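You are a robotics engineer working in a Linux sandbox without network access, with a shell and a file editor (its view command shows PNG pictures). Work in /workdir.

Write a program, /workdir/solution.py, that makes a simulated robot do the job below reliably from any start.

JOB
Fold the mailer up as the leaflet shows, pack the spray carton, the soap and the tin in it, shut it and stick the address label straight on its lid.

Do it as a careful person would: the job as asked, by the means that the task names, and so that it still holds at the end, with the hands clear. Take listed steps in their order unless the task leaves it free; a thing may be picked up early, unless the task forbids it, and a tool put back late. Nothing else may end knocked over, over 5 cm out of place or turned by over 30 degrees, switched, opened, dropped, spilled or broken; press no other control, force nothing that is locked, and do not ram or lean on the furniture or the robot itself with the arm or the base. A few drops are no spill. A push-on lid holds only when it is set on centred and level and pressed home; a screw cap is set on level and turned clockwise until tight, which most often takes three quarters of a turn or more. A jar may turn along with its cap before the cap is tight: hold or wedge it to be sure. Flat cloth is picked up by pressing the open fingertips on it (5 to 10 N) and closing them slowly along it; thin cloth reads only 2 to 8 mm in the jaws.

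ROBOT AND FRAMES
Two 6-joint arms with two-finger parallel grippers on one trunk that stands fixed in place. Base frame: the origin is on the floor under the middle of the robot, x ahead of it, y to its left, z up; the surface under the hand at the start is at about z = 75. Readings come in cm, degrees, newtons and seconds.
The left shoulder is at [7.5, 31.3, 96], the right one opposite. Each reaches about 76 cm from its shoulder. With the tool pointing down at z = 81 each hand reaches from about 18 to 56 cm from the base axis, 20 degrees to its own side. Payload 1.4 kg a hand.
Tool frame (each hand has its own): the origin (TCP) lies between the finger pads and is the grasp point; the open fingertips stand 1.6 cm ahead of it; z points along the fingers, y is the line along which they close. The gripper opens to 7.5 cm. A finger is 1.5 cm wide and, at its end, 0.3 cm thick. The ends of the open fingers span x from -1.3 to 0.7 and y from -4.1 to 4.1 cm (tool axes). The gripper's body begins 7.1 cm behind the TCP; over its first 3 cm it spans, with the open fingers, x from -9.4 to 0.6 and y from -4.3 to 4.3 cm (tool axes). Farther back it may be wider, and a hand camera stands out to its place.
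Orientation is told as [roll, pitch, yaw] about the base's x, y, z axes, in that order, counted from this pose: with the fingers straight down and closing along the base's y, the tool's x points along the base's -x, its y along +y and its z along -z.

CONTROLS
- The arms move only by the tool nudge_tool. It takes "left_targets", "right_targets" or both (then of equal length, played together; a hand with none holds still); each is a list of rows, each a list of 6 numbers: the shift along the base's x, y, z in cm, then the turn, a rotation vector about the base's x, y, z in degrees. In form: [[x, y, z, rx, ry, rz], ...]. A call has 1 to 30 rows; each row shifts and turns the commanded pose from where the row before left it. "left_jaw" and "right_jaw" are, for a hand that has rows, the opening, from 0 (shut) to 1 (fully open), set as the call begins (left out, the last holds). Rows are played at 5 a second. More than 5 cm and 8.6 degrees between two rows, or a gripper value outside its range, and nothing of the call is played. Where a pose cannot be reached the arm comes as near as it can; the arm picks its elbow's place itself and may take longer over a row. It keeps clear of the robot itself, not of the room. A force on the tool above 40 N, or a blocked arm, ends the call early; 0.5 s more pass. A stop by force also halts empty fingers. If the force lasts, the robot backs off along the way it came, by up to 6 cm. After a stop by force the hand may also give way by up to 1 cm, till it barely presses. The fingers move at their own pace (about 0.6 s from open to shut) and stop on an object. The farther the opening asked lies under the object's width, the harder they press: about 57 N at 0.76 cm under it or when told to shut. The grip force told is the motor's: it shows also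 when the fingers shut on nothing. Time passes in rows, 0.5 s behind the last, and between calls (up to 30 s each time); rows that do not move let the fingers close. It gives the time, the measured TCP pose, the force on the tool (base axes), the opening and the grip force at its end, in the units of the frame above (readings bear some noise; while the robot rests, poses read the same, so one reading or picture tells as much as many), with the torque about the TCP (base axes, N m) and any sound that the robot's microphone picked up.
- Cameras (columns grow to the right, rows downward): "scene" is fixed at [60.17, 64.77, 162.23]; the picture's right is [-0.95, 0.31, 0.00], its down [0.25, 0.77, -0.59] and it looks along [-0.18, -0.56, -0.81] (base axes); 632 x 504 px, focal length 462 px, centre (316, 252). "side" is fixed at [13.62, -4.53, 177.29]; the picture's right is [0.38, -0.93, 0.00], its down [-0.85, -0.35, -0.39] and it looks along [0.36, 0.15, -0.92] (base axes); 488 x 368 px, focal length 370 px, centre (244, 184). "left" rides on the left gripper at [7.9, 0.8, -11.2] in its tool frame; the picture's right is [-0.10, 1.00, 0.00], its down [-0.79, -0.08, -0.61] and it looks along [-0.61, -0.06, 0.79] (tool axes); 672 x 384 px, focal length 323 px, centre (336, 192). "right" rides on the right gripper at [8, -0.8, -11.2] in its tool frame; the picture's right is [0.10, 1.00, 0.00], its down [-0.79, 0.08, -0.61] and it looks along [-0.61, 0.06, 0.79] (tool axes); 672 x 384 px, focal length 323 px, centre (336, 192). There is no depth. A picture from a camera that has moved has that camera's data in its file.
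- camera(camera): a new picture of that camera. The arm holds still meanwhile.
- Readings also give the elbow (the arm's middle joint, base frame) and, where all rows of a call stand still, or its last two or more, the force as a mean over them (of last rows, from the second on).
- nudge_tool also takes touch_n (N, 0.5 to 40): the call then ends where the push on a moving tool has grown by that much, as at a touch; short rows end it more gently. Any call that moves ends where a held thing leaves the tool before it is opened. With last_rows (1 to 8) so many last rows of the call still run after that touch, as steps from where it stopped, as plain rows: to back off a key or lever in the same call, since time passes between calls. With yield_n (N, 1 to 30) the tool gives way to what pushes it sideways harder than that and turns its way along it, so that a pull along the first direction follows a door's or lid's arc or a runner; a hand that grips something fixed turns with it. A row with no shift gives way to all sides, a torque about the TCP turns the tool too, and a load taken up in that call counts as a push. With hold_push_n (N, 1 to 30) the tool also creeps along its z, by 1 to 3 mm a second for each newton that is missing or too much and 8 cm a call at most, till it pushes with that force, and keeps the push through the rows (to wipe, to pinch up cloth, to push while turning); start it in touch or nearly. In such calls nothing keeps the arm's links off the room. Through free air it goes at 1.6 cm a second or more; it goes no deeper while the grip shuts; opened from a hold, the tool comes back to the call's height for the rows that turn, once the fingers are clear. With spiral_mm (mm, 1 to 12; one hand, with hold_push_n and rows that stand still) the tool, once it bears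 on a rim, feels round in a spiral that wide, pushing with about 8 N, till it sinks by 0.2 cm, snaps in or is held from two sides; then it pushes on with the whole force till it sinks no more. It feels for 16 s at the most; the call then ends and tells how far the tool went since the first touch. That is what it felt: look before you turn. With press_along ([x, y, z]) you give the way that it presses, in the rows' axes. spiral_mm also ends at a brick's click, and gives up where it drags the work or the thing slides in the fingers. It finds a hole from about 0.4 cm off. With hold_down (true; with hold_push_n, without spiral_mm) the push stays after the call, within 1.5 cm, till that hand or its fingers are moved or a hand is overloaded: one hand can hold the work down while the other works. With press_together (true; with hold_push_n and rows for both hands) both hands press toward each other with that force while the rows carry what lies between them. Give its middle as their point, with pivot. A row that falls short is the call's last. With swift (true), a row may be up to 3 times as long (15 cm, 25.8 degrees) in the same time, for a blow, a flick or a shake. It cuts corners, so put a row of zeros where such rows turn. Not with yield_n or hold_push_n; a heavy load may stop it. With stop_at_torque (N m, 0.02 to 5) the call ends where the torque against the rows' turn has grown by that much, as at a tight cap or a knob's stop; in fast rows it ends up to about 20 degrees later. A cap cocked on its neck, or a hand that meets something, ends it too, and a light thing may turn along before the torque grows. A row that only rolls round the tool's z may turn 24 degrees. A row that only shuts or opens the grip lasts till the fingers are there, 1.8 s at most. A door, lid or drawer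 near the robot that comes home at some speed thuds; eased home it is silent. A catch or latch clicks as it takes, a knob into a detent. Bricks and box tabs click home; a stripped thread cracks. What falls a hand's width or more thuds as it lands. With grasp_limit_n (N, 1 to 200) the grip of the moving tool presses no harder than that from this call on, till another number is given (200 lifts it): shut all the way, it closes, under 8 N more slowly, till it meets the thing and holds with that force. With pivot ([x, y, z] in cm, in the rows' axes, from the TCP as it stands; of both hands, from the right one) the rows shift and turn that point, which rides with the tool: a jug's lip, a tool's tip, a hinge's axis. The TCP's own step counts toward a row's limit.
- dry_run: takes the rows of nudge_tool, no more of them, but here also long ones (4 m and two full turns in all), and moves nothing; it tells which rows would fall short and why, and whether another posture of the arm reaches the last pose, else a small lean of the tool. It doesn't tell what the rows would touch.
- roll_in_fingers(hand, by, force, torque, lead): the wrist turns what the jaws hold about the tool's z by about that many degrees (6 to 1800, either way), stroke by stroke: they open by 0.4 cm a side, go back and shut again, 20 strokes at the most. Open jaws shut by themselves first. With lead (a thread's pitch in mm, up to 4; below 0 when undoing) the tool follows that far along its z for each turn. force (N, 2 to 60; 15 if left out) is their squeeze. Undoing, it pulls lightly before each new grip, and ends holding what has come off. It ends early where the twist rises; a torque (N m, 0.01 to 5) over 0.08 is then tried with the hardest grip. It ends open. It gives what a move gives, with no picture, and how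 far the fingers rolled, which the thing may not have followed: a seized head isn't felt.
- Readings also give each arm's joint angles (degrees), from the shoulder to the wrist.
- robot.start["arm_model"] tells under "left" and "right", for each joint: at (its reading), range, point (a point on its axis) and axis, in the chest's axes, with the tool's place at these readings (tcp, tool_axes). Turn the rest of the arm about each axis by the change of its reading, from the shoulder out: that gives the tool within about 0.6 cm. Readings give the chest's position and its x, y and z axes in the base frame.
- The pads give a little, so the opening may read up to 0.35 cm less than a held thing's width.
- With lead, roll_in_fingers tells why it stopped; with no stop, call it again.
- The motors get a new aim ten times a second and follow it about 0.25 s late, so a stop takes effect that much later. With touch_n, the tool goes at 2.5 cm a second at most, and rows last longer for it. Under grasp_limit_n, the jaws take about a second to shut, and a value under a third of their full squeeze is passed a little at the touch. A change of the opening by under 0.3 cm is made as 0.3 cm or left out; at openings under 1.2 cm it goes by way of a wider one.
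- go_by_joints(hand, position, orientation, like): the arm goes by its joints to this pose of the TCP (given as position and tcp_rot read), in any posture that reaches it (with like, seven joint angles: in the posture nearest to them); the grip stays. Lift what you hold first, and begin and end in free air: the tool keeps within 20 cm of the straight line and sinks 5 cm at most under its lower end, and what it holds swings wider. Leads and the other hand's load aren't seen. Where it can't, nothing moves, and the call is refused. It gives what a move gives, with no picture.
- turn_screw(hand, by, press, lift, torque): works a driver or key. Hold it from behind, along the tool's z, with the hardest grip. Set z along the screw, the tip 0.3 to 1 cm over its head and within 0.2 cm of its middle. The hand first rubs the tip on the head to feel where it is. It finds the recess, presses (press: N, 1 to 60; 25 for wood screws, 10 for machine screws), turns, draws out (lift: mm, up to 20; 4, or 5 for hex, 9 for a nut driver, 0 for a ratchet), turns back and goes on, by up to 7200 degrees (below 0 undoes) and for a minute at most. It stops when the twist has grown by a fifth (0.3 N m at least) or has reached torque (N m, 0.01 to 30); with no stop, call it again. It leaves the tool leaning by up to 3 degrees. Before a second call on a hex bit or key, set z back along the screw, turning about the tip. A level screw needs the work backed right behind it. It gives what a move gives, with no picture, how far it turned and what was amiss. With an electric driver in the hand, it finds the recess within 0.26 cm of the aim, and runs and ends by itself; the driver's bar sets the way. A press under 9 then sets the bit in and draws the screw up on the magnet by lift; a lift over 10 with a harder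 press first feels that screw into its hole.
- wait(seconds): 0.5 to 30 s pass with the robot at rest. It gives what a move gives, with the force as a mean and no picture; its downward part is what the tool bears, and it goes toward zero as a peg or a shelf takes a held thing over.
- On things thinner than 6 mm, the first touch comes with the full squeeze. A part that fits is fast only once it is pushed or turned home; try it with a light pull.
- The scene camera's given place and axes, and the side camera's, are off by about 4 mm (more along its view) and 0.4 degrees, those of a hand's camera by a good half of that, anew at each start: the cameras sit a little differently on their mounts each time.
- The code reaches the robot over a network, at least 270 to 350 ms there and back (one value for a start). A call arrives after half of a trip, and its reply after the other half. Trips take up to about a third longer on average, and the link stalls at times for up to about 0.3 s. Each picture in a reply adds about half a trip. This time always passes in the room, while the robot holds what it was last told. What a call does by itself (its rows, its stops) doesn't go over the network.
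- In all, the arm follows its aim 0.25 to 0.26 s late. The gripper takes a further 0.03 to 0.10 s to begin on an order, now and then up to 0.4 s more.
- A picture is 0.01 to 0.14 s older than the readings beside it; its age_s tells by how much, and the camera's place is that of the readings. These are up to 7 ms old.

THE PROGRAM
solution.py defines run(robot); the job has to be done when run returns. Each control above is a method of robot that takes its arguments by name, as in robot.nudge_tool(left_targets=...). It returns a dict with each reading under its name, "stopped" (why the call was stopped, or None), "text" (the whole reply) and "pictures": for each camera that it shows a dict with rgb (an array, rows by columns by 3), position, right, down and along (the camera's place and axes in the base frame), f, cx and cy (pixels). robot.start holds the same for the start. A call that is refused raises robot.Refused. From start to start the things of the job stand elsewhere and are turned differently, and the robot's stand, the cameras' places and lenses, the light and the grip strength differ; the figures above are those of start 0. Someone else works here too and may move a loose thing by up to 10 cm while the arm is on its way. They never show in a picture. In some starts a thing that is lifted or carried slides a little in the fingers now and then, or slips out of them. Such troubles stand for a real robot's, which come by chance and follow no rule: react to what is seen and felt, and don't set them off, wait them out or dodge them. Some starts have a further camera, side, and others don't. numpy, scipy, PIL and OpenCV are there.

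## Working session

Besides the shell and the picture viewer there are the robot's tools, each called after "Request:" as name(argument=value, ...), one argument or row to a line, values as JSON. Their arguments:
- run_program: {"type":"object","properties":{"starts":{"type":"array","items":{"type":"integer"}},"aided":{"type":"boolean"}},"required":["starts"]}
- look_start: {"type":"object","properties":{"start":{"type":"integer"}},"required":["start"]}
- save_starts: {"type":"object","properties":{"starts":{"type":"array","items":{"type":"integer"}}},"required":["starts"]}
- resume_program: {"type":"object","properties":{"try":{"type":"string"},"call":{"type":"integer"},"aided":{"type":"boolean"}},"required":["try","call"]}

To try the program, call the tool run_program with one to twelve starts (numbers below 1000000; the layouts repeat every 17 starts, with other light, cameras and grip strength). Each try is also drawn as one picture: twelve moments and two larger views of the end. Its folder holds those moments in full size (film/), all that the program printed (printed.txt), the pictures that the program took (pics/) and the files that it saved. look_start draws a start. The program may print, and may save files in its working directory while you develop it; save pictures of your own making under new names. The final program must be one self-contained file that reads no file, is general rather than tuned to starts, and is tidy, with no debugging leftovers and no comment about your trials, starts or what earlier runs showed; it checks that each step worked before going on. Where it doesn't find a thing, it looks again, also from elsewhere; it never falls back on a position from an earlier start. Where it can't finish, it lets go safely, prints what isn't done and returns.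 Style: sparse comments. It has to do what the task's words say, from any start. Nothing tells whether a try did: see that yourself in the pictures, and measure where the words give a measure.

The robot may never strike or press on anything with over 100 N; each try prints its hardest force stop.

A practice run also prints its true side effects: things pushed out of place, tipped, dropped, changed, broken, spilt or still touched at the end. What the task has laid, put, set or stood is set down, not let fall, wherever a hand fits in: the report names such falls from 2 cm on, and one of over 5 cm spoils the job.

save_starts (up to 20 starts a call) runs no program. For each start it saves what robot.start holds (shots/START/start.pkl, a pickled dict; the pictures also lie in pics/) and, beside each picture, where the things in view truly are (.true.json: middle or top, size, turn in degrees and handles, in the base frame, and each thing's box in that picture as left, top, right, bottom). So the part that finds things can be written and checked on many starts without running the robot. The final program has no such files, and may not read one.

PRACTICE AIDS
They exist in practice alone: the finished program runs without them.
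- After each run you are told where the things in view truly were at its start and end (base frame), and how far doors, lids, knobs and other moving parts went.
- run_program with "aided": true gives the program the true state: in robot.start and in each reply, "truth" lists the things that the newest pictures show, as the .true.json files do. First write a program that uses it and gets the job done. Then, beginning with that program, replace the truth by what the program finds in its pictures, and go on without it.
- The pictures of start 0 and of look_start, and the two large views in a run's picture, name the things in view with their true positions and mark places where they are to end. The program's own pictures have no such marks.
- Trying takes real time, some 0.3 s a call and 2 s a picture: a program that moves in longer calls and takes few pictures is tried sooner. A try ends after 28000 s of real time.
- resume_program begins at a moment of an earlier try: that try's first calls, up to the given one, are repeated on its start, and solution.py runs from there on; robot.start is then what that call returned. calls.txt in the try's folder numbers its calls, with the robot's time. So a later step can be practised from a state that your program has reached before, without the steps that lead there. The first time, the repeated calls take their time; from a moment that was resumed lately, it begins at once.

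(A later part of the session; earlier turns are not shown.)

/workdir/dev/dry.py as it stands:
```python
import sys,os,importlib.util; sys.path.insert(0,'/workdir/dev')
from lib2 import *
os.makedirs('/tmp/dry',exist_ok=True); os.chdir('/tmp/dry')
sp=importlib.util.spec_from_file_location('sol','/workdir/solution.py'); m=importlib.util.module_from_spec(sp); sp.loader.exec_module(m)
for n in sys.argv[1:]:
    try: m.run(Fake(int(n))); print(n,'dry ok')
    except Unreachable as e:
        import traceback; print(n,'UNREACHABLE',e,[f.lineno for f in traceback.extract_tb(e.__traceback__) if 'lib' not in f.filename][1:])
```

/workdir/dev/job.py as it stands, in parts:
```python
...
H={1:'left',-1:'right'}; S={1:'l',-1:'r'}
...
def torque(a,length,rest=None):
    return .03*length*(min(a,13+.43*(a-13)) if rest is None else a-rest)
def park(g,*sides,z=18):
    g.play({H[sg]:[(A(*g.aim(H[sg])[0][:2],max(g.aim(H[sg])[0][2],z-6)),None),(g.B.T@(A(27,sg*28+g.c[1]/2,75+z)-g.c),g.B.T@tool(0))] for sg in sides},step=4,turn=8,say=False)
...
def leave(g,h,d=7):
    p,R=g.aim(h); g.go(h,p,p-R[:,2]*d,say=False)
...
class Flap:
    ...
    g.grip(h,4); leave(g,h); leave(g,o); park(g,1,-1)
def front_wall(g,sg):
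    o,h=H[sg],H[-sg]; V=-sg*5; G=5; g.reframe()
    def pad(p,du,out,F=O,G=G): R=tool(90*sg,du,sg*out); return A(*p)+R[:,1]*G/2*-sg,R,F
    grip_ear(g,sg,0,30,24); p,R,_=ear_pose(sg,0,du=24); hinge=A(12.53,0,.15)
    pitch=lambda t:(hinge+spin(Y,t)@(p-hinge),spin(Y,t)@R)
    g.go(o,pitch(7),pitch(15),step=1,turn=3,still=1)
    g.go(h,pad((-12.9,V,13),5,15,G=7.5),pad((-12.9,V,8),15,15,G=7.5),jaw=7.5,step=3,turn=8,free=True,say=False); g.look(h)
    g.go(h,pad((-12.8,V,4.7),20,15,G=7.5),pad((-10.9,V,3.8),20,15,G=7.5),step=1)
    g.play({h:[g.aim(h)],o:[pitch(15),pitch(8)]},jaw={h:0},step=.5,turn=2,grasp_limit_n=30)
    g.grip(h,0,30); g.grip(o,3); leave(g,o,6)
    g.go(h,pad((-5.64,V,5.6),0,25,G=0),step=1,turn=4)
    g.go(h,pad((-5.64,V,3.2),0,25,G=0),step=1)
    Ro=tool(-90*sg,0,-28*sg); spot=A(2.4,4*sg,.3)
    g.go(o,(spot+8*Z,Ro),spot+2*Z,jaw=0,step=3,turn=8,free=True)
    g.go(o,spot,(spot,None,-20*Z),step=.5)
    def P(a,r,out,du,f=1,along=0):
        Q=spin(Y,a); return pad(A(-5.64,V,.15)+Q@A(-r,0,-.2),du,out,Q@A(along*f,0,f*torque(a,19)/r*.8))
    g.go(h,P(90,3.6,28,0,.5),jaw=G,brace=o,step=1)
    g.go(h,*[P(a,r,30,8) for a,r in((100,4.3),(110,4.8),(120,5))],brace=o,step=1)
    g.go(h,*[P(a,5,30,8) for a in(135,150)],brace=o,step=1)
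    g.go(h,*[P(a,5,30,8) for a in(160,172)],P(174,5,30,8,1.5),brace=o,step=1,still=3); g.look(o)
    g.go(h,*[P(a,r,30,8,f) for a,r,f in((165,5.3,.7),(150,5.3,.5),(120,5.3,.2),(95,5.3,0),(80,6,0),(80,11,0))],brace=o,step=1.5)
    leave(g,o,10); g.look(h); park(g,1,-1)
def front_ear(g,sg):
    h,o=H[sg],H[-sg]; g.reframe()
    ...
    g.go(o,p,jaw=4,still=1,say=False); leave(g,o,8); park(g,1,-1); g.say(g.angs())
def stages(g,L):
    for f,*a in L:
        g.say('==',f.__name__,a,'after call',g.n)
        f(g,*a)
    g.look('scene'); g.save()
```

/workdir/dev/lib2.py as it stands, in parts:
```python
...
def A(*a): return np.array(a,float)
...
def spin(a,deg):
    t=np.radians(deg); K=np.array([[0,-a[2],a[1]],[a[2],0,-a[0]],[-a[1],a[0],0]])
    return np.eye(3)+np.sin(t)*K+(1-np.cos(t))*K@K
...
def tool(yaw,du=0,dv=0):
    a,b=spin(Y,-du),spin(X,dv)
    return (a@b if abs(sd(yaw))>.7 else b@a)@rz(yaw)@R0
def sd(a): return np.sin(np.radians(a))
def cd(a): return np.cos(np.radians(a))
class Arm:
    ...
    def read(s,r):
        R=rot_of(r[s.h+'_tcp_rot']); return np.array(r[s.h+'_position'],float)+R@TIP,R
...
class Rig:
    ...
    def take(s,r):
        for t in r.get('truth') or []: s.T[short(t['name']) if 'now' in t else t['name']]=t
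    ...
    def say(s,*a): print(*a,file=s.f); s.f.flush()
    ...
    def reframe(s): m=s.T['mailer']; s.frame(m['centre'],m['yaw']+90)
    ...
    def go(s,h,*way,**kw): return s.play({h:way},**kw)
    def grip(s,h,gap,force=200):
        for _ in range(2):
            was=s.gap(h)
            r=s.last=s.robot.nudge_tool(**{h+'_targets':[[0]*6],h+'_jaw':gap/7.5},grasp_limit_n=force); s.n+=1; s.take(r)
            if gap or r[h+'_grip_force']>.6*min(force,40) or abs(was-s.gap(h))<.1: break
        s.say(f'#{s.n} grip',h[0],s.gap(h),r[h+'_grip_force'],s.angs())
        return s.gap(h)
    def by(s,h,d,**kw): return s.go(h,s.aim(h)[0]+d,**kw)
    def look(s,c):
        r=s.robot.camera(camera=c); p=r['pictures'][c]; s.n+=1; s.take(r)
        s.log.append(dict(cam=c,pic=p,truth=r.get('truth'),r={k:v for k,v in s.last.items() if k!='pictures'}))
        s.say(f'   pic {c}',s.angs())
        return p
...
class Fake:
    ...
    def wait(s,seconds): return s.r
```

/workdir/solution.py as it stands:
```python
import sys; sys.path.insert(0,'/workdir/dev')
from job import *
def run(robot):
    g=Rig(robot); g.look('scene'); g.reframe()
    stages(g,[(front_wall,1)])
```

View /tmp/m.png

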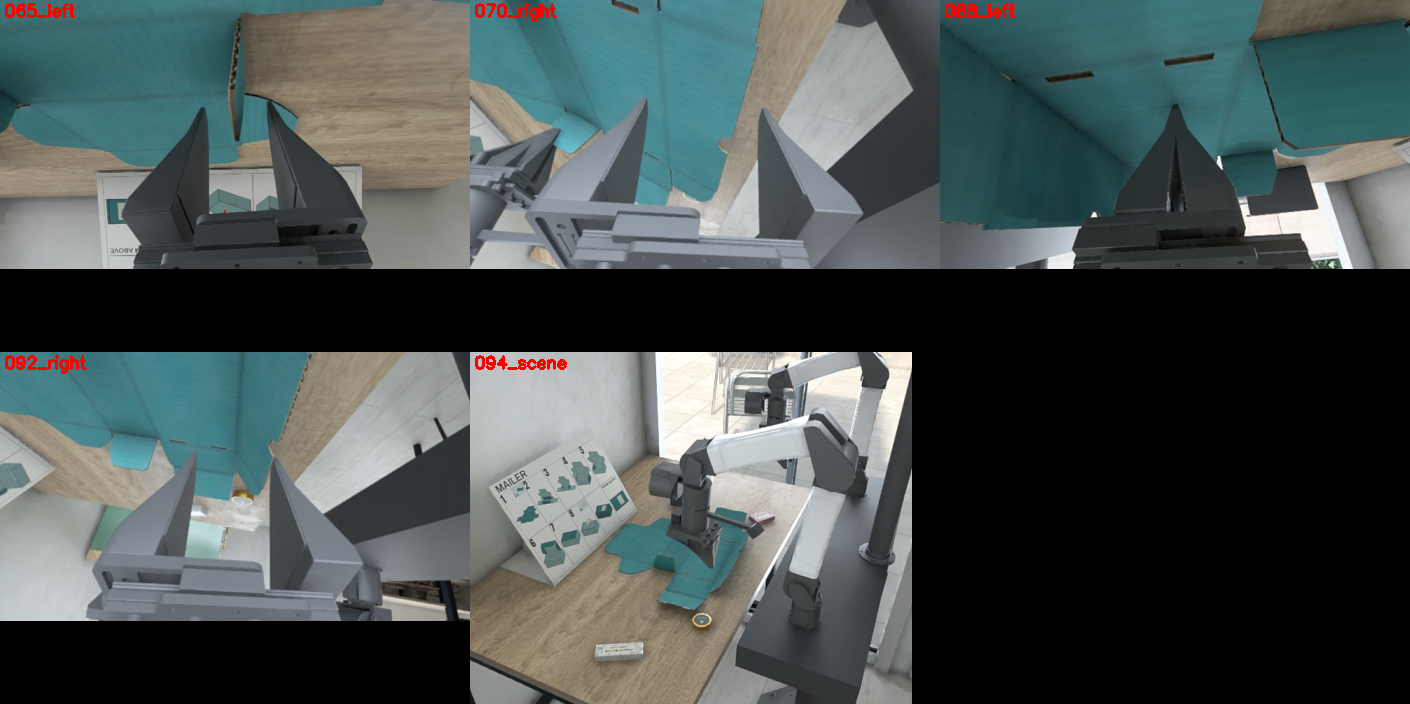

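View /workdir/runs/033_start3/film.png

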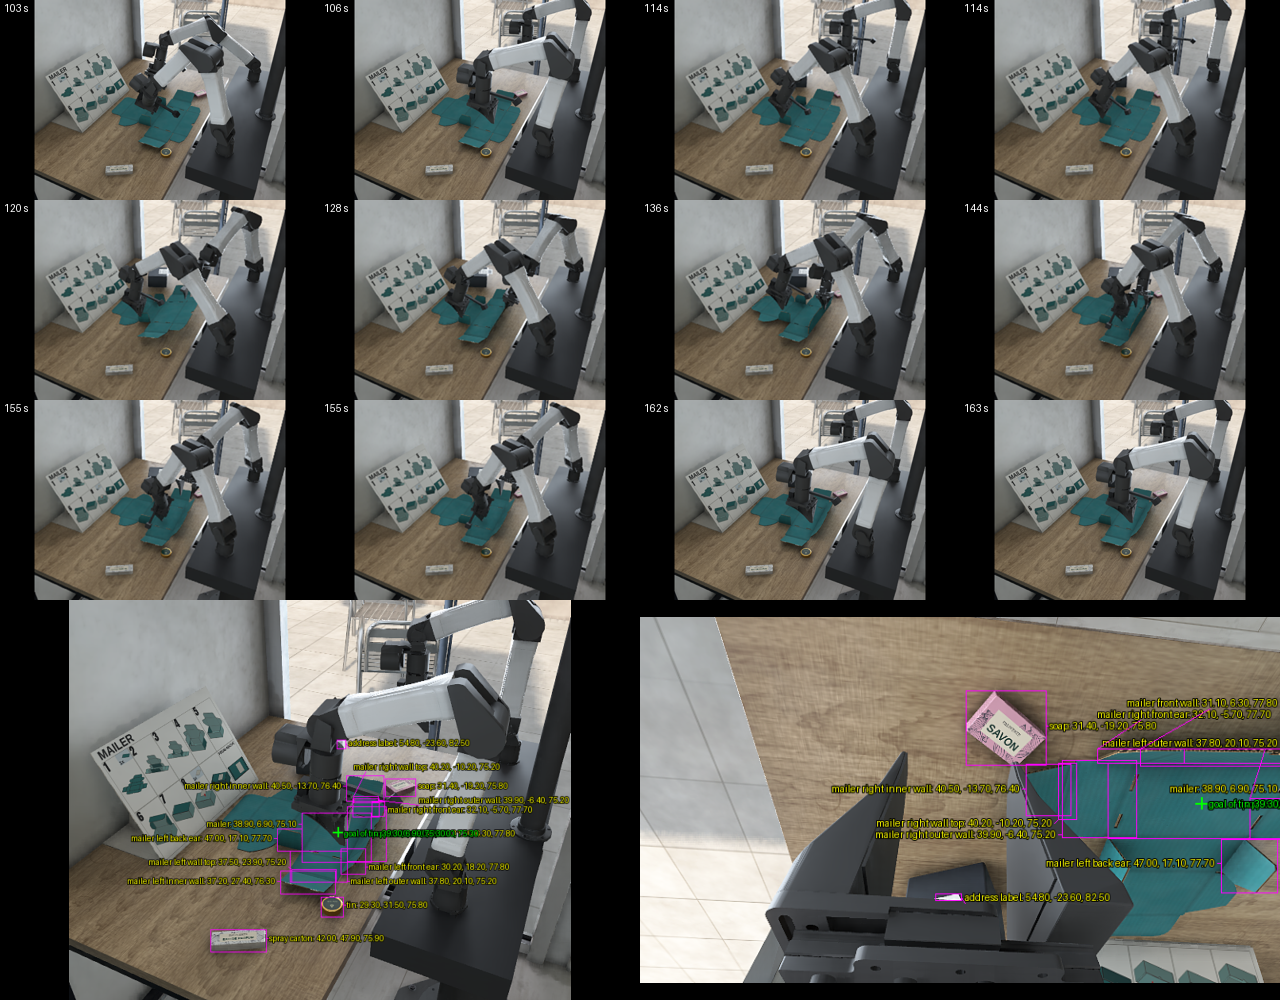

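```bash
cd /workdir; python3 - <<'E'
s=open('dev/job.py').read()
i=s.index("    def P(a,r,out,du,f=1,along=0):"); j=s.index("    g.go(h,*[P(a,r,30,8,f) for a,r,f in((165")
s=s[:i]+'''    def P(a,r,out,du,f=1,along=0):
        Q=spin(Y,a); return pad(A(-5.64,V,.15)+Q@A(-r,0,-.2),du,out,Q@A(along*f,0,f*torque(a,19)/r))
    g.reframe()
    g.go(h,P(85,3.6,28,3,.3),P(80,5.9,30,12,.6,-3),jaw=G,brace=o,step=1)
    g.go(h,*[P(a,5.7,30,10,1.1) for a in(90,105,120)],brace=o,step=1)
    g.go(h,*[P(a,5.6,30,8,1.1) for a in(135,150)],brace=o,step=1)
    g.go(h,*[P(a,5.6,30,8,1.1) for a in(160,172)],P(174,5.6,30,8,1.6),brace=o,step=1,still=3); g.look(o)
'''+s[j:]
s=s.replace("V=-sg*5; G=5","V=-sg*4.5; G=5").replace("spot=A(2.4,4*sg,.3)","spot=A(2.6,3.5*sg,.3)")
open('dev/job.py','w').write(s)
E
AT=38,8 python3 dev/dry.py 3
```

```text
3 dry ok
```

Request:
resume_program(
  try="027_start3",
  call=43,
  aided=true,
)

```text
start 3: the program ran to its end; ended at 166 s after 27 calls; force stops 0; side effects: none; picture: runs/034_start3/film.png
truly, at the start (base frame, cm): mailer middle [40.2, 9.3, 75.1], turned -89.0 degrees; spray carton middle [42.0, 47.9, 75.9], turned -149.0 degrees; mailer inside top [40.6, 9.3, 75.3], turned -89.0 degrees; soap middle [31.4, -19.2, 75.8], turned 57.0 degrees; tin middle [29.3, 31.5, 75.8], turned 24.0 degrees; address label middle [54.8, -23.6, 82.5], turned -67.0 degrees; mailer left front ear middle [30.9, 21.1, 75.1], turned to -0.0 degrees (shut 90.0, open 0.0); mailer right front ear middle [31.5, -2.9, 75.1], turned to -0.0 degrees (shut 90.0, open 0.0); mailer left outer wall middle [39.9, 22.6, 75.1], turned to -0.0 degrees (shut 90.0, open 0.0); mailer left wall top middle [39.8, 26.3, 75.1], turned to 0.0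 degrees (shut 90.0, open 0.0); mailer left inner wall middle [39.7, 30.1, 75.1], turned to 0.0 degrees (shut 90.0, open 0.0); mailer front wall middle [31.1, 9.1, 75.1], turned to 0.0 degrees (shut 90.0, open 0.0); mailer right wall top middle [40.6, -7.8, 75.1], turned to 0.0 degrees (shut 90.0, open 0.0); mailer right outer wall middle [40.5, -4.0, 75.1], turned to -0.0 degrees (shut 90.0, open 0.0); mailer right inner wall middle [40.6, -11.5, 75.1], turned to 0.0 degrees (shut 90.0, open 0.0); mailer left back ear middle [48.9, 21.5, 75.1], turned to 0.0 degrees (shut 90.0, open 0.0)
truly, at the end (base frame, cm): mailer middle [38.8, 7.0, 75.1], turned -87.0 degrees; spray carton middle [42.0, 47.9, 75.9], turned -149.0 degrees; mailer inside top [39.2, 7.0, 75.3], turned -87.0 degrees; soap middle [31.4, -19.2, 75.8], turned 57.0 degrees; tin middle [29.3, 31.5, 75.8], turned 24.0 degrees; address label middle [54.8, -23.6, 82.5], turned -67.0 degrees; mailer left front ear middle [31.5, 18.6, 78.3], turned to 0.0 degrees (shut 90.0, open 0.0); mailer left inner wall middle [37.6, 27.5, 76.4], turned to 19.7 degrees (shut 90.0, open 0.0); mailer left wall top middle [37.8, 24.0, 75.2], turned to 0.6 degrees (shut 90.0, open 0.0); mailer left outer wall middle [38.0, 20.2, 75.2], turned to 0.2 degrees (shut 90.0, open 0.0); mailer right inner wall middle [39.9, -13.6, 76.4], turned to 13.0 degrees (shut 90.0, open 0.0); mailer right front ear middle [32.8, -5.4, 78.3], turned to -1.3 degrees (shut 90.0, open 0.0); mailer right wall top middle [39.7, -10.1, 75.2], turned to 6.5 degrees (shut 90.0, open 0.0); mailer right outer wall middle [39.5, -6.3, 75.2], turned to 0.1 degrees (shut 90.0, open 0.0); mailer front wall middle [32.2, 6.6, 78.4], turned to 73.5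 degrees (shut 90.0, open 0.0); mailer left back ear middle [47.2, 17.0, 77.7], turned to 87.6 degrees (shut 90.0, open 0.0)
truly, parts that move: mailer left front ear turns from 90 (shut) to 0 (open) degrees: -0 at the start, -0 to -0 on the way, 0 at the end; mailer right front ear turns from 90 (shut) to 0 (open) degrees: -0 at the start, -1.4 to -0 on the way, -1.3 at the end; mailer left outer wall turns from 90 (shut) to 0 (open) degrees: -0 at the start, -0.2 to 0.2 on the way, 0.2 at the end; mailer left wall top turns from 90 (shut) to 0 (open) degrees: 0 at the start, 0 to 0.6 on the way, 0.6 at the end; mailer left inner wall turns from 90 (shut) to 0 (open) degrees: 0 at the start, 0 to 19.8 on the way, 19.7 at the end; mailer front wall turns from 90 (shut) to 0 (open) degrees: 0 at the start, 0 to 127.3 on the way, 73.5 at the end; mailer right wall top turns from 90 (shut) to 0 (open) degrees: 0 at the start, 0 to 6.9 on the way, 6.5 at the end; mailer right outer wall turns from 90 (shut) to 0 (open) degrees: -0 at the start, -0.4 to 2.6 on the way, 0.1 at the end
```

```bash
cd /workdir; tail -n +12 $(ls -dt runs/*|head -1)/o.txt | head -c 5000
```

```text
#14 r [-5.6 -4.5  5.6] e [ 0.2 -0.7 -0.3] F [-5 -4  2] g 0.23 | @=(38.5, 7.2, 78.1, 1, 11) bwa=1 fwa=86 rfea=-1 rowa=3
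#15 r [-5.6 -4.5  3.2] e [ 0.4 -0.2  0.2] F [0 1 4] g 0.23 | @=(38.6, 7.3, 75.9, 1, 4) bwa=0 fwa=89 rwto=7
   !! 16 ['left hand out of reach, approached as far as the arm can: row 11 (row 11: the arm would meet the other arm; short by 0.5 cm and 4.0 degrees)']
#16 l [3.8 4.2 9.1] e [-0. -0. -0.] F [ 4 -1  0] g 0.0 | 
#17 l [2.6 3.5 0.3] e [-1.1 -0.  -0.5] F [ 0  2 25] g 0.0 | @=(38.5, 7.1, 75.1, 1, 0) fwa=90 rowa=1
#18 r [-4.4 -4.5  6.4] e [ 0.2 -0.2  0. ] F [ 1  2 -3] g 5.02 | @=(38.5, 7.0, 75.1, 1, 0) fwa=80
#18 l [2.1 4.4 0.3] e [-1.3  0.  -0.6] F [ 1  2 25] g 0.0 | 
#19 r [-0.5 -4.5  5.6] e [ 0.4 -0.4 -0.2] F [-7 -1  3] g 5.02 | fwa=127
#19 l [2.1 4.4 0.3] e [-1.4  0.  -0.6] F [ 4  2 24] g 0.0 | 
#20 r [ 1.6 -4.5  3.5] e [-2.3 -0.2  0.2] F [-9 -3 14] g 5.05 | @=(38.5, 7.0, 75.1, 2, 0)
#20 l [2.1 4.4 0.3] e [-1.4  0.  -0.6] F [ 2  2 26] g 0.0 | 
#21 r [ 2.4 -4.5  1.3] e [-4.8 -0.1 -0.2] F [-8 -4 22] g 5.05 | 
#21 l [2.1 4.4 0.3] e [-1.1  0.  -0.5] F [ 1  2 23] g 0.0 | 
   pic left 
#23 r [-5.3 -4.5 11.3] e [-0.3 -0.5 -0.4] F [ 0  0 -3] g 4.99 | @=(38.8, 7.0, 75.1, 3, 0) fwa=74 rowa=0
#23 l [2.1 4.4 0.3] e [-0.8 -0.1 -0.4] F [-3  2 23] g 0.0 | 
   pic right rwto=6
   pic scene 
```

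```bash
cd /workdir; python3 - <<'E'
s=open('dev/job.py').read()
i=s.index("    g.go(h,*[P(a,5.7,30,10,1.1) for a in(90,105,120)]"); j=s.index("    leave(g,o,10); g.look(h); park(g,1,-1)\ndef front_ear")
s=s[:i]+'''    for dwell in DW:
        g.go(h,*[P(a,5.7,30,10,1.1) for a in(90,105,118,127)],brace=o,step=1)
        for _ in range(dwell//20): g.take(g.robot.wait(seconds=20)); g.n+=1
        g.go(h,*[P(a,r,30,10,f) for a,r,f in((115,5.7,.7),(100,5.7,.3),(80,5.7,0),(60,5.7,0))],brace=o,step=1.5,still=3)
        g.say('dwell',dwell,g.T['fwa']['now'])
    g.go(h,P(60,11,30,10,0),brace=o)
    for _ in range(2): g.take(g.robot.wait(seconds=15)); g.n+=1; g.say(g.T['fwa']['now'])
'''+s[j:]
s=s.replace("def front_wall(g,sg):","def front_wall(g,sg,DW=(0,20,60)):").replace("V=-sg*4.5; G=5","V=-sg*5; G=5").replace("spot=A(2.6,3.5*sg,.3)","spot=A(1.5,4*sg,.3)")
open('dev/job.py','w').write(s)
E
AT=38,8 python3 dev/dry.py 3
```

```text
3 dry ok
```

Request:
resume_program(
  try="027_start3",
  call=43,
  aided=true,
)

```text
start 3: the program ran to its end; ended at 286 s after 35 calls; force stops 0; side effects: none; picture: runs/035_start3/film.png
truly, at the start (base frame, cm): mailer middle [40.2, 9.3, 75.1], turned -89.0 degrees; spray carton middle [42.0, 47.9, 75.9], turned -149.0 degrees; mailer inside top [40.6, 9.3, 75.3], turned -89.0 degrees; soap middle [31.4, -19.2, 75.8], turned 57.0 degrees; tin middle [29.3, 31.5, 75.8], turned 24.0 degrees; address label middle [54.8, -23.6, 82.5], turned -67.0 degrees; mailer left front ear middle [30.9, 21.1, 75.1], turned to -0.0 degrees (shut 90.0, open 0.0); mailer right front ear middle [31.5, -2.9, 75.1], turned to -0.0 degrees (shut 90.0, open 0.0); mailer left outer wall middle [39.9, 22.6, 75.1], turned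 to -0.0 degrees (shut 90.0, open 0.0); mailer left wall top middle [39.8, 26.3, 75.1], turned to 0.0 degrees (shut 90.0, open 0.0); mailer left inner wall middle [39.7, 30.1, 75.1], turned to 0.0 degrees (shut 90.0, open 0.0); mailer front wall middle [31.1, 9.1, 75.1], turned to 0.0 degrees (shut 90.0, open 0.0); mailer right wall top middle [40.6, -7.8, 75.1], turned to 0.0 degrees (shut 90.0, open 0.0); mailer right outer wall middle [40.5, -4.0, 75.1], turned to -0.0 degrees (shut 90.0, open 0.0); mailer right inner wall middle [40.6, -11.5, 75.1], turned to 0.0 degrees (shut 90.0, open 0.0); mailer left back ear middle [48.9, 21.5, 75.1], turned to 0.0 degrees (shut 90.0, open 0.0)
truly, at the end (base frame, cm): mailer middle [38.6, 6.8, 75.1], turned -87.0 degrees; spray carton middle [42.0, 47.9, 75.9], turned -149.0 degrees; mailer inside top [39.0, 6.8, 75.3], turned -87.0 degrees; soap middle [31.4, -19.2, 75.8], turned 57.0 degrees; tin middle [29.3, 31.5, 75.8], turned 24.0 degrees; address label middle [54.8, -23.6, 82.5], turned -67.0 degrees; mailer left front ear middle [31.5, 18.5, 78.4], turned to 0.0 degrees (shut 90.0, open 0.0); mailer left inner wall middle [37.5, 27.4, 76.4], turned to 19.6 degrees (shut 90.0, open 0.0); mailer left wall top middle [37.7, 23.9, 75.2], turned to 0.6 degrees (shut 90.0, open 0.0); mailer right inner wall middle [39.6, -13.8, 76.4], turned to 13.1 degrees (shut 90.0, open 0.0); mailer left outer wall middle [37.9, 20.1, 75.2], turned to 0.1 degrees (shut 90.0, open 0.0); mailer right front ear middle [32.7, -5.5, 78.4], turned to -1.1 degrees (shut 90.0, open 0.0); mailer right wall top middle [39.4, -10.2, 75.2], turned to 6.5 degrees (shut 90.0, open 0.0); mailer right outer wall middle [39.3, -6.5, 75.2], turned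 to 0.0 degrees (shut 90.0, open 0.0); mailer left back ear middle [47.1, 16.9, 77.7], turned to 87.8 degrees (shut 90.0, open 0.0); mailer front wall middle [32.1, 6.5, 78.5], turned to 75.9 degrees (shut 90.0, open 0.0)
truly, parts that move: mailer left front ear turns from 90 (shut) to 0 (open) degrees: -0 at the start, -0 to -0 on the way, 0 at the end; mailer right front ear turns from 90 (shut) to 0 (open) degrees: -0 at the start, -1.4 to -0 on the way, -1.1 at the end; mailer left outer wall turns from 90 (shut) to 0 (open) degrees: -0 at the start, -0.2 to 0.2 on the way, 0.1 at the end; mailer left wall top turns from 90 (shut) to 0 (open) degrees: 0 at the start, 0 to 0.6 on the way, 0.6 at the end; mailer left inner wall turns from 90 (shut) to 0 (open) degrees: 0 at the start, 0 to 19.8 on the way, 19.6 at the end; mailer front wall turns from 90 (shut) to 0 (open) degrees: 0 at the start, 0 to 128.3 on the way, 75.9 at the end; mailer right wall top turns from 90 (shut) to 0 (open) degrees: 0 at the start, 0 to 6.9 on the way, 6.5 at the end; mailer right outer wall turns from 90 (shut) to 0 (open) degrees: -0 at the start, -0.4 to 2.6 on the way, 0 at the end
```

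```bash
cd /workdir; tail -n +14 $(ls -dt runs/*|head -1)/o.txt | grep -v ' l \[' | head -c 5000
```

```text
#18 r [-4.4 -5.   6.4] e [ 0.2 -0.2  0.1] F [ 1  3 -3] g 5.02 | @=(38.5, 6.9, 75.1, 2, 0) fwa=79 rowa=0
#19 r [ 0.1 -5.   5.3] e [-0.1 -0.6 -0. ] F [-9 -4  8] g 5.05 | fwa=127
#20 r [-6.2 -5.   5.4] e [-0.4 -0.1 -0.2] F [ 3  1 -1] g 4.99 | fwa=66
dwell 0 66.1
#21 r [ 0.1 -5.   5.3] e [-0.3 -0.7 -0.3] F [-10  -4   6] g 5.05 | fwa=127
#23 r [-6.2 -5.   5.4] e [-0.1 -0.1 -0.2] F [ 3  2 -1] g 4.99 | fwa=75
dwell 20 75.2
#24 r [ 0.1 -5.   5.3] e [-0.1 -0.6 -0.3] F [-9 -3  7] g 5.05 | fwa=127
#28 r [-6.2 -5.   5.4] e [-0.1 -0.2 -0.2] F [ 3  3 -1] g 4.99 | @=(38.6, 6.8, 75.1, 3, 0) fwa=76
dwell 60 75.9
#29 r [-8.9 -5.  10. ] e [ 0.  -0.2 -0.1] F [ 1  0 -1] g 4.99 | 
75.9
75.9
   pic right rwto=6
   pic scene 
```

```bash
cd /workdir; python3 - <<'E'
s=open('dev/job.py').read()
i=s.index("    for dwell in DW:"); j=s.index("def stages")
s=s[:i]+'''    g.go(h,*[P(a,5.7,30,10,1.1) for a in(90,105,118,127)],brace=o,step=1)
    g.wait(20)
    g.go(h,*[P(a,r,30,10,f) for a,r,f in((115,5.7,.7),(100,5.7,.3),(80,5.7,0),(68,6,0),(72,11,0))],brace=o,step=1.5)
def hold_base(g,sg):
    o=H[sg]; spot=A(1.5,4*sg,.3)
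    g.go(o,(spot+10*Z,tool(-90*sg,0,-28*sg)),spot+1.5*Z,jaw=0,step=3,turn=8,free=True,say=False)
    g.go(o,spot,(spot,None,-18*Z),step=.7)
def front_ear(g,sg):
    h,o=H[sg],H[-sg]; g.reframe()
    R=tool(-sg*90,10,-sg*28); Q=spin(Y,-12)
    def P(n,v,G=7.5,r=4.3,F=O): return A(-5.64,sg*v,.15)+Q@A(n-G/2,0,r),R,A(F[0],F[1]*sg,0)
    g.go(h,P(-2.2,13.3,r=11),P(-2.2,13.3),jaw=7.5,step=3,turn=8,free=True,say=False); g.look(h)
    g.go(h,P(0,13.3,F=(.5,0)),P(2,12.8,F=(1.5,-.5)),P(3.3,11.3,F=(1,-2)),step=1,brace=o)
    g.go(h,P(3.3,9.5,F=(0,-3)),P(3.2,8,F=(-1,-3)),step=1,brace=o)
    g.go(h,P(.2,7.2,0),jaw=0,step=.3,brace=o,grasp_limit_n=25); g.grip(h,0,25)
    g.go(h,P(3.3,7.5),jaw=7.5,brace=o,step=.5); g.go(h,P(3.5,9.5),P(3.5,12,r=11)); g.look(h)
def front(g,sg):
    front_wall(g,sg); front_ear(g,-sg); leave(g,H[sg],10); park(g,1,-1)
    g.reframe(); hold_base(g,-sg); front_ear(g,sg); leave(g,H[-sg],10); park(g,1,-1)
'''+s[j:]
s=s.replace("def front_wall(g,sg,DW=(0,20,60)):","def front_wall(g,sg):")
s=s.replace("""    Ro=tool(-90*sg,0,-28*sg); spot=A(1.5,4*sg,.3)
    g.go(o,(spot+8*Z,Ro),spot+2*Z,jaw=0,step=3,turn=8,free=True)
    g.go(o,spot,(spot,None,-20*Z),step=.5)
""","    hold_base(g,sg)\n")
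open('dev/job.py','w').write(s)
s=open('dev/lib2.py').read()
s=s.replace("    def by(s,h,d,**kw)","    def wait(s,t): s.last=s.robot.wait(seconds=t); s.n+=1; s.take(s.last)\n    def by(s,h,d,**kw)")
open('dev/lib2.py','w').write(s)
E
sed -i 's/(front_wall,1)/(front,1)/' solution.py
AT=38,8 python3 dev/dry.py 3
```

```text
3 dry ok
```

Request:
resume_program(
  try="027_start3",
  call=43,
  aided=true,
)

```text
start 3: the program ran to its end; ended at 226 s after 48 calls; force stops 0; side effects: none; picture: runs/036_start3/film.png
truly, at the start (base frame, cm): mailer middle [40.2, 9.3, 75.1], turned -89.0 degrees; spray carton middle [42.0, 47.9, 75.9], turned -149.0 degrees; mailer inside top [40.6, 9.3, 75.3], turned -89.0 degrees; soap middle [31.4, -19.2, 75.8], turned 57.0 degrees; tin middle [29.3, 31.5, 75.8], turned 24.0 degrees; address label middle [54.8, -23.6, 82.5], turned -67.0 degrees; mailer left front ear middle [30.9, 21.1, 75.1], turned to -0.0 degrees (shut 90.0, open 0.0); mailer right front ear middle [31.5, -2.9, 75.1], turned to -0.0 degrees (shut 90.0, open 0.0); mailer left outer wall middle [39.9, 22.6, 75.1], turned to -0.0 degrees (shut 90.0, open 0.0); mailer left wall top middle [39.8, 26.3, 75.1], turned to 0.0 degrees (shut 90.0, open 0.0); mailer left inner wall middle [39.7, 30.1, 75.1], turned to 0.0 degrees (shut 90.0, open 0.0); mailer front wall middle [31.1, 9.1, 75.1], turned to 0.0 degrees (shut 90.0, open 0.0); mailer right wall top middle [40.6, -7.8, 75.1], turned to 0.0 degrees (shut 90.0, open 0.0); mailer right outer wall middle [40.5, -4.0, 75.1], turned to -0.0 degrees (shut 90.0, open 0.0); mailer right inner wall middle [40.6, -11.5, 75.1], turned to 0.0 degrees (shut 90.0, open 0.0); mailer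 left back ear middle [48.9, 21.5, 75.1], turned to 0.0 degrees (shut 90.0, open 0.0)
truly, at the end (base frame, cm): mailer middle [38.4, 7.0, 75.1], turned -88.0 degrees; spray carton middle [42.0, 47.9, 75.9], turned -149.0 degrees; mailer inside top [38.8, 7.0, 75.3], turned -88.0 degrees; soap middle [31.4, -19.2, 75.8], turned 57.0 degrees; tin middle [29.3, 31.5, 75.8], turned 24.0 degrees; address label middle [54.8, -23.6, 82.5], turned -67.0 degrees; mailer left inner wall middle [37.7, 27.6, 76.4], turned to 19.7 degrees (shut 90.0, open 0.0); mailer left front ear middle [33.0, 16.4, 79.3], turned to 89.2 degrees (shut 90.0, open 0.0); mailer left wall top middle [37.8, 24.1, 75.2], turned to 0.6 degrees (shut 90.0, open 0.0); mailer right inner wall middle [39.1, -13.6, 76.4], turned to 13.2 degrees (shut 90.0, open 0.0); mailer left outer wall middle [38.0, 20.3, 75.2], turned to 0.1 degrees (shut 90.0, open 0.0); mailer right wall top middle [39.0, -10.0, 75.2], turned to 6.7 degrees (shut 90.0, open 0.0); mailer right front ear middle [33.7, -2.7, 79.3], turned to 89.0 degrees (shut 90.0, open 0.0); mailer right outer wall middle [38.9, -6.3, 75.2], turned to 0.3 degrees (shut 90.0, open 0.0); mailer front wall middle [31.1, 6.8, 78.1], turned to 60.4 degrees (shut 90.0, open 0.0); mailer left back ear middle [47.0, 16.9, 77.7], turned to 88.3 degrees (shut 90.0, open 0.0)
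truly, parts that move: mailer left front ear turns from 90 (shut) to 0 (open) degrees: -0 at the start, -0 to 172 on the way, 89.2 at the end; mailer right front ear turns from 90 (shut) to 0 (open) degrees: -0 at the start, -1.4 to 172 on the way, 89 at the end; mailer left outer wall turns from 90 (shut) to 0 (open) degrees: -0 at the start, -0.2 to 0.2 on the way, 0.1 at the end; mailer left wall top turns from 90 (shut) to 0 (open) degrees: 0 at the start, 0 to 0.6 on the way, 0.6 at the end; mailer left inner wall turns from 90 (shut) to 0 (open) degrees: 0 at the start, 0 to 19.8 on the way, 19.7 at the end; mailer front wall turns from 90 (shut) to 0 (open) degrees: 0 at the start, 0 to 111.8 on the way, 60.4 at the end; mailer right wall top turns from 90 (shut) to 0 (open) degrees: 0 at the start, 0 to 6.9 on the way, 6.7 at the end; mailer right outer wall turns from 90 (shut) to 0 (open) degrees: -0 at the start, -0.5 to 2.6 on the way, 0.3 at the end
```

```bash
cd /workdir; tail -n +14 $(ls -dt runs/*|head -1)/o.txt | head -c 6000; python3 dev/mont.py last 3 0.7 3:
```

```text
   !! 16 ['left hand out of reach, approached as far as the arm can: row 11 (row 11: the arm would meet the other arm; short by 0.5 cm and 6.0 degrees)']
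#17 l [1.5 4.  0.3] e [-0.8  0.1 -0.4] F [ 1  0 20] g 0.0 | @=(38.4, 7.1, 75.1, 2, 0) rowa=1
#18 r [-4.4 -5.   6.4] e [ 0.3 -0.3  0.1] F [ 4  4 -3] g 5.05 | fwa=80 rowa=0
#18 l [1.2 4.9 0.3] e [-1.1  0.2 -0.5] F [ 2  1 19] g 0.0 | 
#19 r [ 0.1 -5.   5.3] e [-1.6 -0.5 -0.4] F [-7  0  6] g 5.08 | fwa=112
#19 l [1.2 4.9 0.3] e [-1.3  0.2 -0.5] F [ 4  3 21] g 0.0 | 
#21 r [-6.8 -5.  11. ] e [-0.3 -0.4 -0.3] F [ 0  0 -2] g 5.05 | @=(38.5, 7.0, 75.1, 2, 0) fwa=66
#21 l [1.2 4.9 0.3] e [-0.8  0.  -0.4] F [-1  1 19] g 0.0 | 
   pic right 
#24 r [ -7.  -11.3   4.3] e [-0.1 -0.1 -0.2] F [-4 -3  1] g 7.48 | fwa=79 rfea=65
#24 l [1.1 5.  0.3] e [-0.9 -0.1 -0.4] F [-2  3 18] g 0.0 | 
#25 r [-7.1 -8.   4.2] e [-0.7  0.4  0. ] F [-2 -3  1] g 7.51 | fwa=68 rfea=119
#25 l [1.1 5.  0.3] e [-0.8 -0.1 -0.4] F [-2  3 19] g 0.0 | 
#26 r [-6.3 -7.2  4.4] e [-0.4 -0.4 -0.3] F [1 0 1] g 4.73 | fwa=58 rfea=118
#26 l [1.1 5.  0.3] e [-0.8  0.1 -0.4] F [ 0  1 20] g 0.0 | 
#28 grip r 0.46 56.5 @=(38.4, 7.0, 75.1, 2, 0) fwa=80 rfea=172
#29 r [-7.  -7.5  4.3] e [ 0.1 -0.2  0.1] F [ 3  2 -1] g 7.48 | fwa=63 rfea=110
#29 l [1.1 5.  0.3] e [-0.8  0.1 -0.4] F [ 0  0 20] g 0.0 | 
#30 r [ -8.2 -12.   10.9] e [-0.3 -0.3 -0.1] F [ 0  1 -2] g 7.48 | fwa=60 rfea=89
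   pic right 
#35 r [ 1.5 -4.   0.3] e [-0.7 -0.4  0.1] F [-1 -2 23] g 0.0 | li=0 rlwi=1
   pic left 
#38 l [-7.  11.3  4.3] e [-1.4  0.4 -0.7] F [-6  3  0] g 7.42 | fwa=92 lfea=28
#38 r [ 1.5 -4.   0.3] e [-0.8 -0.2  0.1] F [ 1 -3 24] g 0.0 | 
#39 l [-7.1  8.   4.2] e [-1.  -0.2 -0.3] F [-2  2  2] g 7.45 | fwa=65 lfea=132
#39 r [ 1.5 -4.   0.3] e [-0.7 -0.2  0.2] F [ 1 -3 24] g 0.0 | 
#40 l [-6.3  7.2  4.4] e [-0.3 -0.  -0.1] F [-4  2  1] g 4.67 | fwa=57
#40 r [ 1.5 -4.   0.3] e [-0.8 -0.4  0.1] F [ 0 -2 25] g 0.0 | 
#42 grip l 0.7 25.1 fwa=77 lfea=172
#43 l [-7.   7.5  4.3] e [ 0.2 -0.1  0.3] F [ 3 -1  0] g 7.45 | fwa=61 lfea=116
#43 r [ 1.5 -4.   0.3] e [-0.8 -0.3  0.1] F [-2 -2 23] g 0.0 | 
#44 l [-8.2 12.  10.9] e [-0.2 -0.1  0.1] F [-1  0 -3] g 7.45 | fwa=60 lfea=89
   pic left 
   pic scene 
/workdir/runs/036_start3 5
```

```bash
cd /workdir; python3 - <<'E'
s=open('dev/job.py').read()
i=s.index("def hold_base"); j=s.index("def front(g,sg)")
s=s[:i]+'''def hold_base(g,sg,u=1.5,v=5):
    o=H[sg]; spot=A(u,v*sg,.3); R=tool(-90*sg,0,-30*sg)
    g.go(o,(spot-10*R[:,2],R),spot+1.5*Z,jaw=0,step=3,turn=8,free=True,say=False)
    g.go(o,spot,(spot,None,-18*Z),step=.7)
def front_ear(g,sg):
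    h,o=H[sg],H[-sg]; g.reframe(); G=4.2
    R=tool(-sg*90,10,-sg*28); Q=spin(Y,-12)
    def P(n,v,G=G,r=4.3,F=O): return A(-5.64,sg*v,.15)+Q@A(n-G/2,0,r),R,A(F[0],F[1]*sg,0)
    g.go(h,P(-2.2,14,r=11),P(-2.2,14),jaw=G,step=3,turn=8,free=True,say=False); g.look(h)
    g.go(h,P(0,14,F=(.5,0)),P(2,13.6,F=(1.5,-.5)),P(3.3,12,F=(1.5,-2)),step=1,brace=o)
    g.go(h,P(3.4,10,F=(1,-3)),P(3.7,8,F=(0,-3)),step=1,brace=o)
    g.go(h,P(.2,7.2,0),jaw=0,step=.3,brace=o,grasp_limit_n=25); g.grip(h,0,25); g.wait(4)
    g.go(h,P(3.7,7.5),jaw=G,brace=o,step=.5); g.go(h,P(3.7,10),P(3.5,12,r=11)); g.look(h)
def panel(a1,a2,a3,s):
    d=lambda a:A(cd(a),sd(a)); t=a1+a2+a3
    return A(9.83,.15)+6.9*d(a1)+.68*d(a1+a2)+s*d(t)+.2*d(t-90)
def roll(g,sg,U=-.5,du=25):
    h,o=H[sg],H[-sg]
    def P(vz,out,G=0,F=(0,0)):
        R=tool(0,du,-sg*out); return A(U,sg*vz[0],vz[1])+R[:,1]*sg*G/2,R,A(0,sg*F[0],F[1])
    def E(a,out,deep=2): return P(panel(*a,6.6)+A(.6,0)-deep*A(sd(out-14),cd(out-14)),out)
    g.go(h,P((26,9),30),P((26,1.2),38),jaw=0,step=3,turn=8,free=True,say=False); g.look(h)
    g.go(h,P((23.2,.7),38),E((13,6,22),38),E((30,12,26),32),P(panel(45,16,30,4.7),25),P(panel(60,25,32,4.7),20),step=1.2)
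    G=5.2
    g.go(h,P(panel(72,33,37,4.7),15,G),jaw=G,step=.5,grasp_limit_n=200)
    g.go(h,P(panel(85,48,47,4.7),5,G,(-1,-1)),step=1)
    g.go(h,P((5.1,6.3),0,G,(-1,-2)),P((5.1,4.6),0,G,(-1,-3)),step=1); g.look(h)
    g.go(h,P((9.5,3),0,0,(0,-3)),jaw=0,step=.5,grasp_limit_n=20); g.grip(h,0,20); g.look(h)
    g.go(h,P((9.5,2.5),0,0,(0,-12)),still=3); g.grip(h,0,50); g.look(h)
    g.go(h,P((9.5,2.8),0),jaw=3,grasp_limit_n=200,still=3); g.look(h)
    leave(g,h,9); g.look(h)
def test_roll(g,sg):
    g.reframe(); hold_base(g,-sg,0,7); roll(g,sg); leave(g,H[-sg],10); park(g,1,-1)
'''+s[j:]
s=s.replace("V=-sg*5; G=5","V=-sg*5.5; G=5")
open('dev/job.py','w').write(s)
E
sed -i 's/(front,1)/(front,1),(test_roll,1)/' solution.py
AT=38,8 python3 dev/dry.py 3
```

```text
3 dry ok
```

Request:
resume_program(
  try="027_start3",
  call=43,
  aided=true,
)

```text
start 3: the program ran to its end; ended at 273 s after 70 calls; force stops 0; side effects: none; picture: runs/037_start3/film.png
truly, at the start (base frame, cm): mailer middle [40.2, 9.3, 75.1], turned -89.0 degrees; spray carton middle [42.0, 47.9, 75.9], turned -149.0 degrees; mailer inside top [40.6, 9.3, 75.3], turned -89.0 degrees; soap middle [31.4, -19.2, 75.8], turned 57.0 degrees; tin middle [29.3, 31.5, 75.8], turned 24.0 degrees; address label middle [54.8, -23.6, 82.5], turned -67.0 degrees; mailer left front ear middle [30.9, 21.1, 75.1], turned to -0.0 degrees (shut 90.0, open 0.0); mailer right front ear middle [31.5, -2.9, 75.1], turned to -0.0 degrees (shut 90.0, open 0.0); mailer left outer wall middle [39.9, 22.6, 75.1], turned to -0.0 degrees (shut 90.0, open 0.0); mailer left wall top middle [39.8, 26.3, 75.1], turned to 0.0 degrees (shut 90.0, open 0.0); mailer left inner wall middle [39.7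, 30.1, 75.1], turned to 0.0 degrees (shut 90.0, open 0.0); mailer front wall middle [31.1, 9.1, 75.1], turned to 0.0 degrees (shut 90.0, open 0.0); mailer right wall top middle [40.6, -7.8, 75.1], turned to 0.0 degrees (shut 90.0, open 0.0); mailer right outer wall middle [40.5, -4.0, 75.1], turned to -0.0 degrees (shut 90.0, open 0.0); mailer right inner wall middle [40.6, -11.5, 75.1], turned to 0.0 degrees (shut 90.0, open 0.0); mailer left back ear middle [48.9, 21.5, 75.1], turned to 0.0 degrees (shut 90.0, open 0.0)
truly, at the end (base frame, cm): mailer middle [38.7, 7.2, 75.1], turned -88.0 degrees; spray carton middle [42.0, 47.9, 75.9], turned -149.0 degrees; mailer inside top [39.1, 7.2, 75.3], turned -88.0 degrees; soap middle [31.4, -19.2, 75.8], turned 57.0 degrees; tin middle [29.3, 31.5, 75.8], turned 24.0 degrees; address label middle [54.8, -23.6, 82.5], turned -67.0 degrees; mailer left inner wall middle [38.2, 20.1, 82.0], turned to 32.1 degrees (shut 90.0, open 0.0); mailer left wall top middle [38.1, 22.7, 79.4], turned to 71.1 degrees (shut 90.0, open 0.0); mailer left front ear middle [33.3, 16.0, 79.2], turned to 101.2 degrees (shut 90.0, open 0.0); mailer left outer wall middle [38.2, 19.9, 77.1], turned to 34.1 degrees (shut 90.0, open 0.0); mailer right inner wall middle [39.4, -13.4, 76.3], turned to 12.5 degrees (shut 90.0, open 0.0); mailer right front ear middle [33.6, -4.1, 79.0], turned to 50.5 degrees (shut 90.0, open 0.0); mailer right wall top middle [39.3, -9.8, 75.2], turned to 6.4 degrees (shut 90.0, open 0.0); mailer right outer wall middle [39.1, -6.1, 75.2], turned to 0.0 degrees (shut 90.0, open 0.0); mailer front wall middle [31.4, 7.0, 78.2], turned to 61.8 degrees (shut 90.0, open 0.0); mailer left back ear middle [47.3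, 17.1, 77.7], turned to 88.0 degrees (shut 90.0, open 0.0)
truly, parts that move: mailer left front ear turns from 90 (shut) to 0 (open) degrees: -0 at the start, -0 to 172 on the way, 101.2 at the end; mailer right front ear turns from 90 (shut) to 0 (open) degrees: -0 at the start, -1.4 to 91.4 on the way, 50.5 at the end; mailer left outer wall turns from 90 (shut) to 0 (open) degrees: -0 at the start, -0.2 to 106.7 on the way, 34.1 at the end; mailer left wall top turns from 90 (shut) to 0 (open) degrees: 0 at the start, 0 to 123.4 on the way, 71.1 at the end; mailer left inner wall turns from 90 (shut) to 0 (open) degrees: 0 at the start, 0 to 63.9 on the way, 32.1 at the end; mailer front wall turns from 90 (shut) to 0 (open) degrees: 0 at the start, 0 to 124.9 on the way, 61.8 at the end; mailer right wall top turns from 90 (shut) to 0 (open) degrees: 0 at the start, 0 to 6.9 on the way, 6.4 at the end; mailer right outer wall turns from 90 (shut) to 0 (open) degrees: -0 at the start, -0.5 to 2.6 on the way, 0 at the end
```

```bash
cd /workdir; tail -n +14 $(ls -dt runs/*|head -1)/o.txt | grep -v '0.3\] e.*| $' | head -c 6000; python3 dev/mont.py last 4 0.6 7:
```

```text
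#17 l [1.5 5.  0.3] e [-0.2  0.2 -0.3] F [ 2 -1 18] g 0.0 | @=(38.5, 7.2, 75.1, 1, 0) rowa=1
#18 r [-4.4 -5.5  6.4] e [ 0.3 -0.3  0.1] F [ 2  3 -2] g 5.02 | @=(38.5, 7.2, 75.1, 2, 0) fwa=79 rowa=0
#19 r [ 0.1 -5.5  5.3] e [-0.2 -0.5  0.1] F [-7  0  7] g 5.05 | @=(38.5, 7.1, 75.1, 2, 0) fwa=124
#21 r [-6.8 -5.5 11. ] e [-0.3 -0.4 -0.3] F [ 0  0 -2] g 5.02 | @=(38.6, 7.1, 75.1, 2, 0) fwa=74
   pic right 
#24 r [ -5.4 -12.    4.6] e [ 0.2 -0.1 -0.1] F [-5 -4  0] g 4.23 | fwa=81 rfea=56
#25 r [-5.  -8.   4.7] e [-0.1 -1.6  0.2] F [ -5 -13   8] g 4.23 | fwa=76 rfea=89
#26 r [-6.3 -7.2  4.4] e [ 0.5 -2.6  0.4] F [ 0 -6  8] g 1.25 | fwa=81 rfea=90
#27 grip r 0.0 22.8 @=(38.6, 7.2, 75.1, 2, 0) fwa=85 rfea=91
#29 r [-5.  -7.5  4.7] e [-1.6 -2.6 -0.3] F [-9 -8  9] g 4.18 | fwa=92 rfea=86 rwto=6
#30 r [ -6.6 -12.   11.2] e [-0.2 -0.4 -0.1] F [-2  0 -2] g 4.21 | fwa=74 rfea=51
   pic right 
#35 r [ 1.5 -5.   0.3] e [-0.7 -0.4  0.1] F [-2 -2 24] g 0.0 | li=0 rlwi=1
   pic left 
#38 l [-5.4 12.   4.6] e [-0.3  0.2 -0.3] F [-5  4  0] g 4.21 | fwa=93 lfea=43
#39 l [-5.   8.   4.7] e [-0.1 -0.8  0.1] F [-1  3  0] g 4.23 | fwa=73 lfea=129
#40 l [-6.3  7.2  4.4] e [ 0.2 -0.2  0.5] F [ 4  0 -1] g 0.9 | fwa=79 lfea=170
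#41 grip l 0.67 27.5 lfea=172
#43 l [-5.   7.5  4.7] e [-0.3  0.3 -0.1] F [-5  1  0] g 4.18 | fwa=72 lfea=127
#44 l [-6.6 12.  11.2] e [0.1 0.2 0.2] F [ 0 -1 -3] g 4.18 | fwa=74 lfea=101 rfea=50
   pic left 
== test_roll [1] after call 47
   pic left 
#52 l [-0.5 11.4 11.1] e [0.1 0.2 0. ] F [-3  2  1] g 0.0 | liwa=51 lowa=54 lwto=15
#53 l [-0.5 10.7  9.7] e [ 0.3 -0.3  0.3] F [-2  1  2] g 5.16 | liwa=52 lowa=73 lwto=14
#54 l [-0.5  7.9  7.5] e [ 0.3 -0.9  0.5] F [-5  2  5] g 5.16 | liwa=64 lowa=92
#55 l [-0.5  7.7  4.6] e [ 0.4 -2.7  2.3] F [-7 -3 20] g 5.13 | fwa=68 lfea=151 liwa=35 lowa=106 lwto=60
   pic left @=(38.7, 7.2, 75.1, 2, 0) liwa=22 lowa=107 lwto=70
#57 l [-0.5  9.5  3. ] e [-0.  -0.1 -0.3] F [ 0 -2  1] g 2.32 | fwa=62 lfea=121 liwa=56 lowa=32 lwto=109
#59 grip l 0.0 10.2 lfea=124 liwa=55 lowa=34 lwto=108
   pic left 
#61 l [-0.5  9.5  2.5] e [-1.8  0.8 -1.7] F [ 2 -1  3] g 0.0 | lfea=120 liwa=57 lowa=32 lwto=123
#62 grip l 0.0 9.8 
   pic left 
#64 l [-0.5  9.5  2.8] e [-0.4  0.1  0.1] F [-2  0 -2] g 2.99 | lfea=110 liwa=48 lowa=23 lwto=113
   pic left 
   pic left lfea=101 liwa=32 lwto=71 riwa=12
   pic scene lowa=34
/workdir/runs/037_start3 7
```

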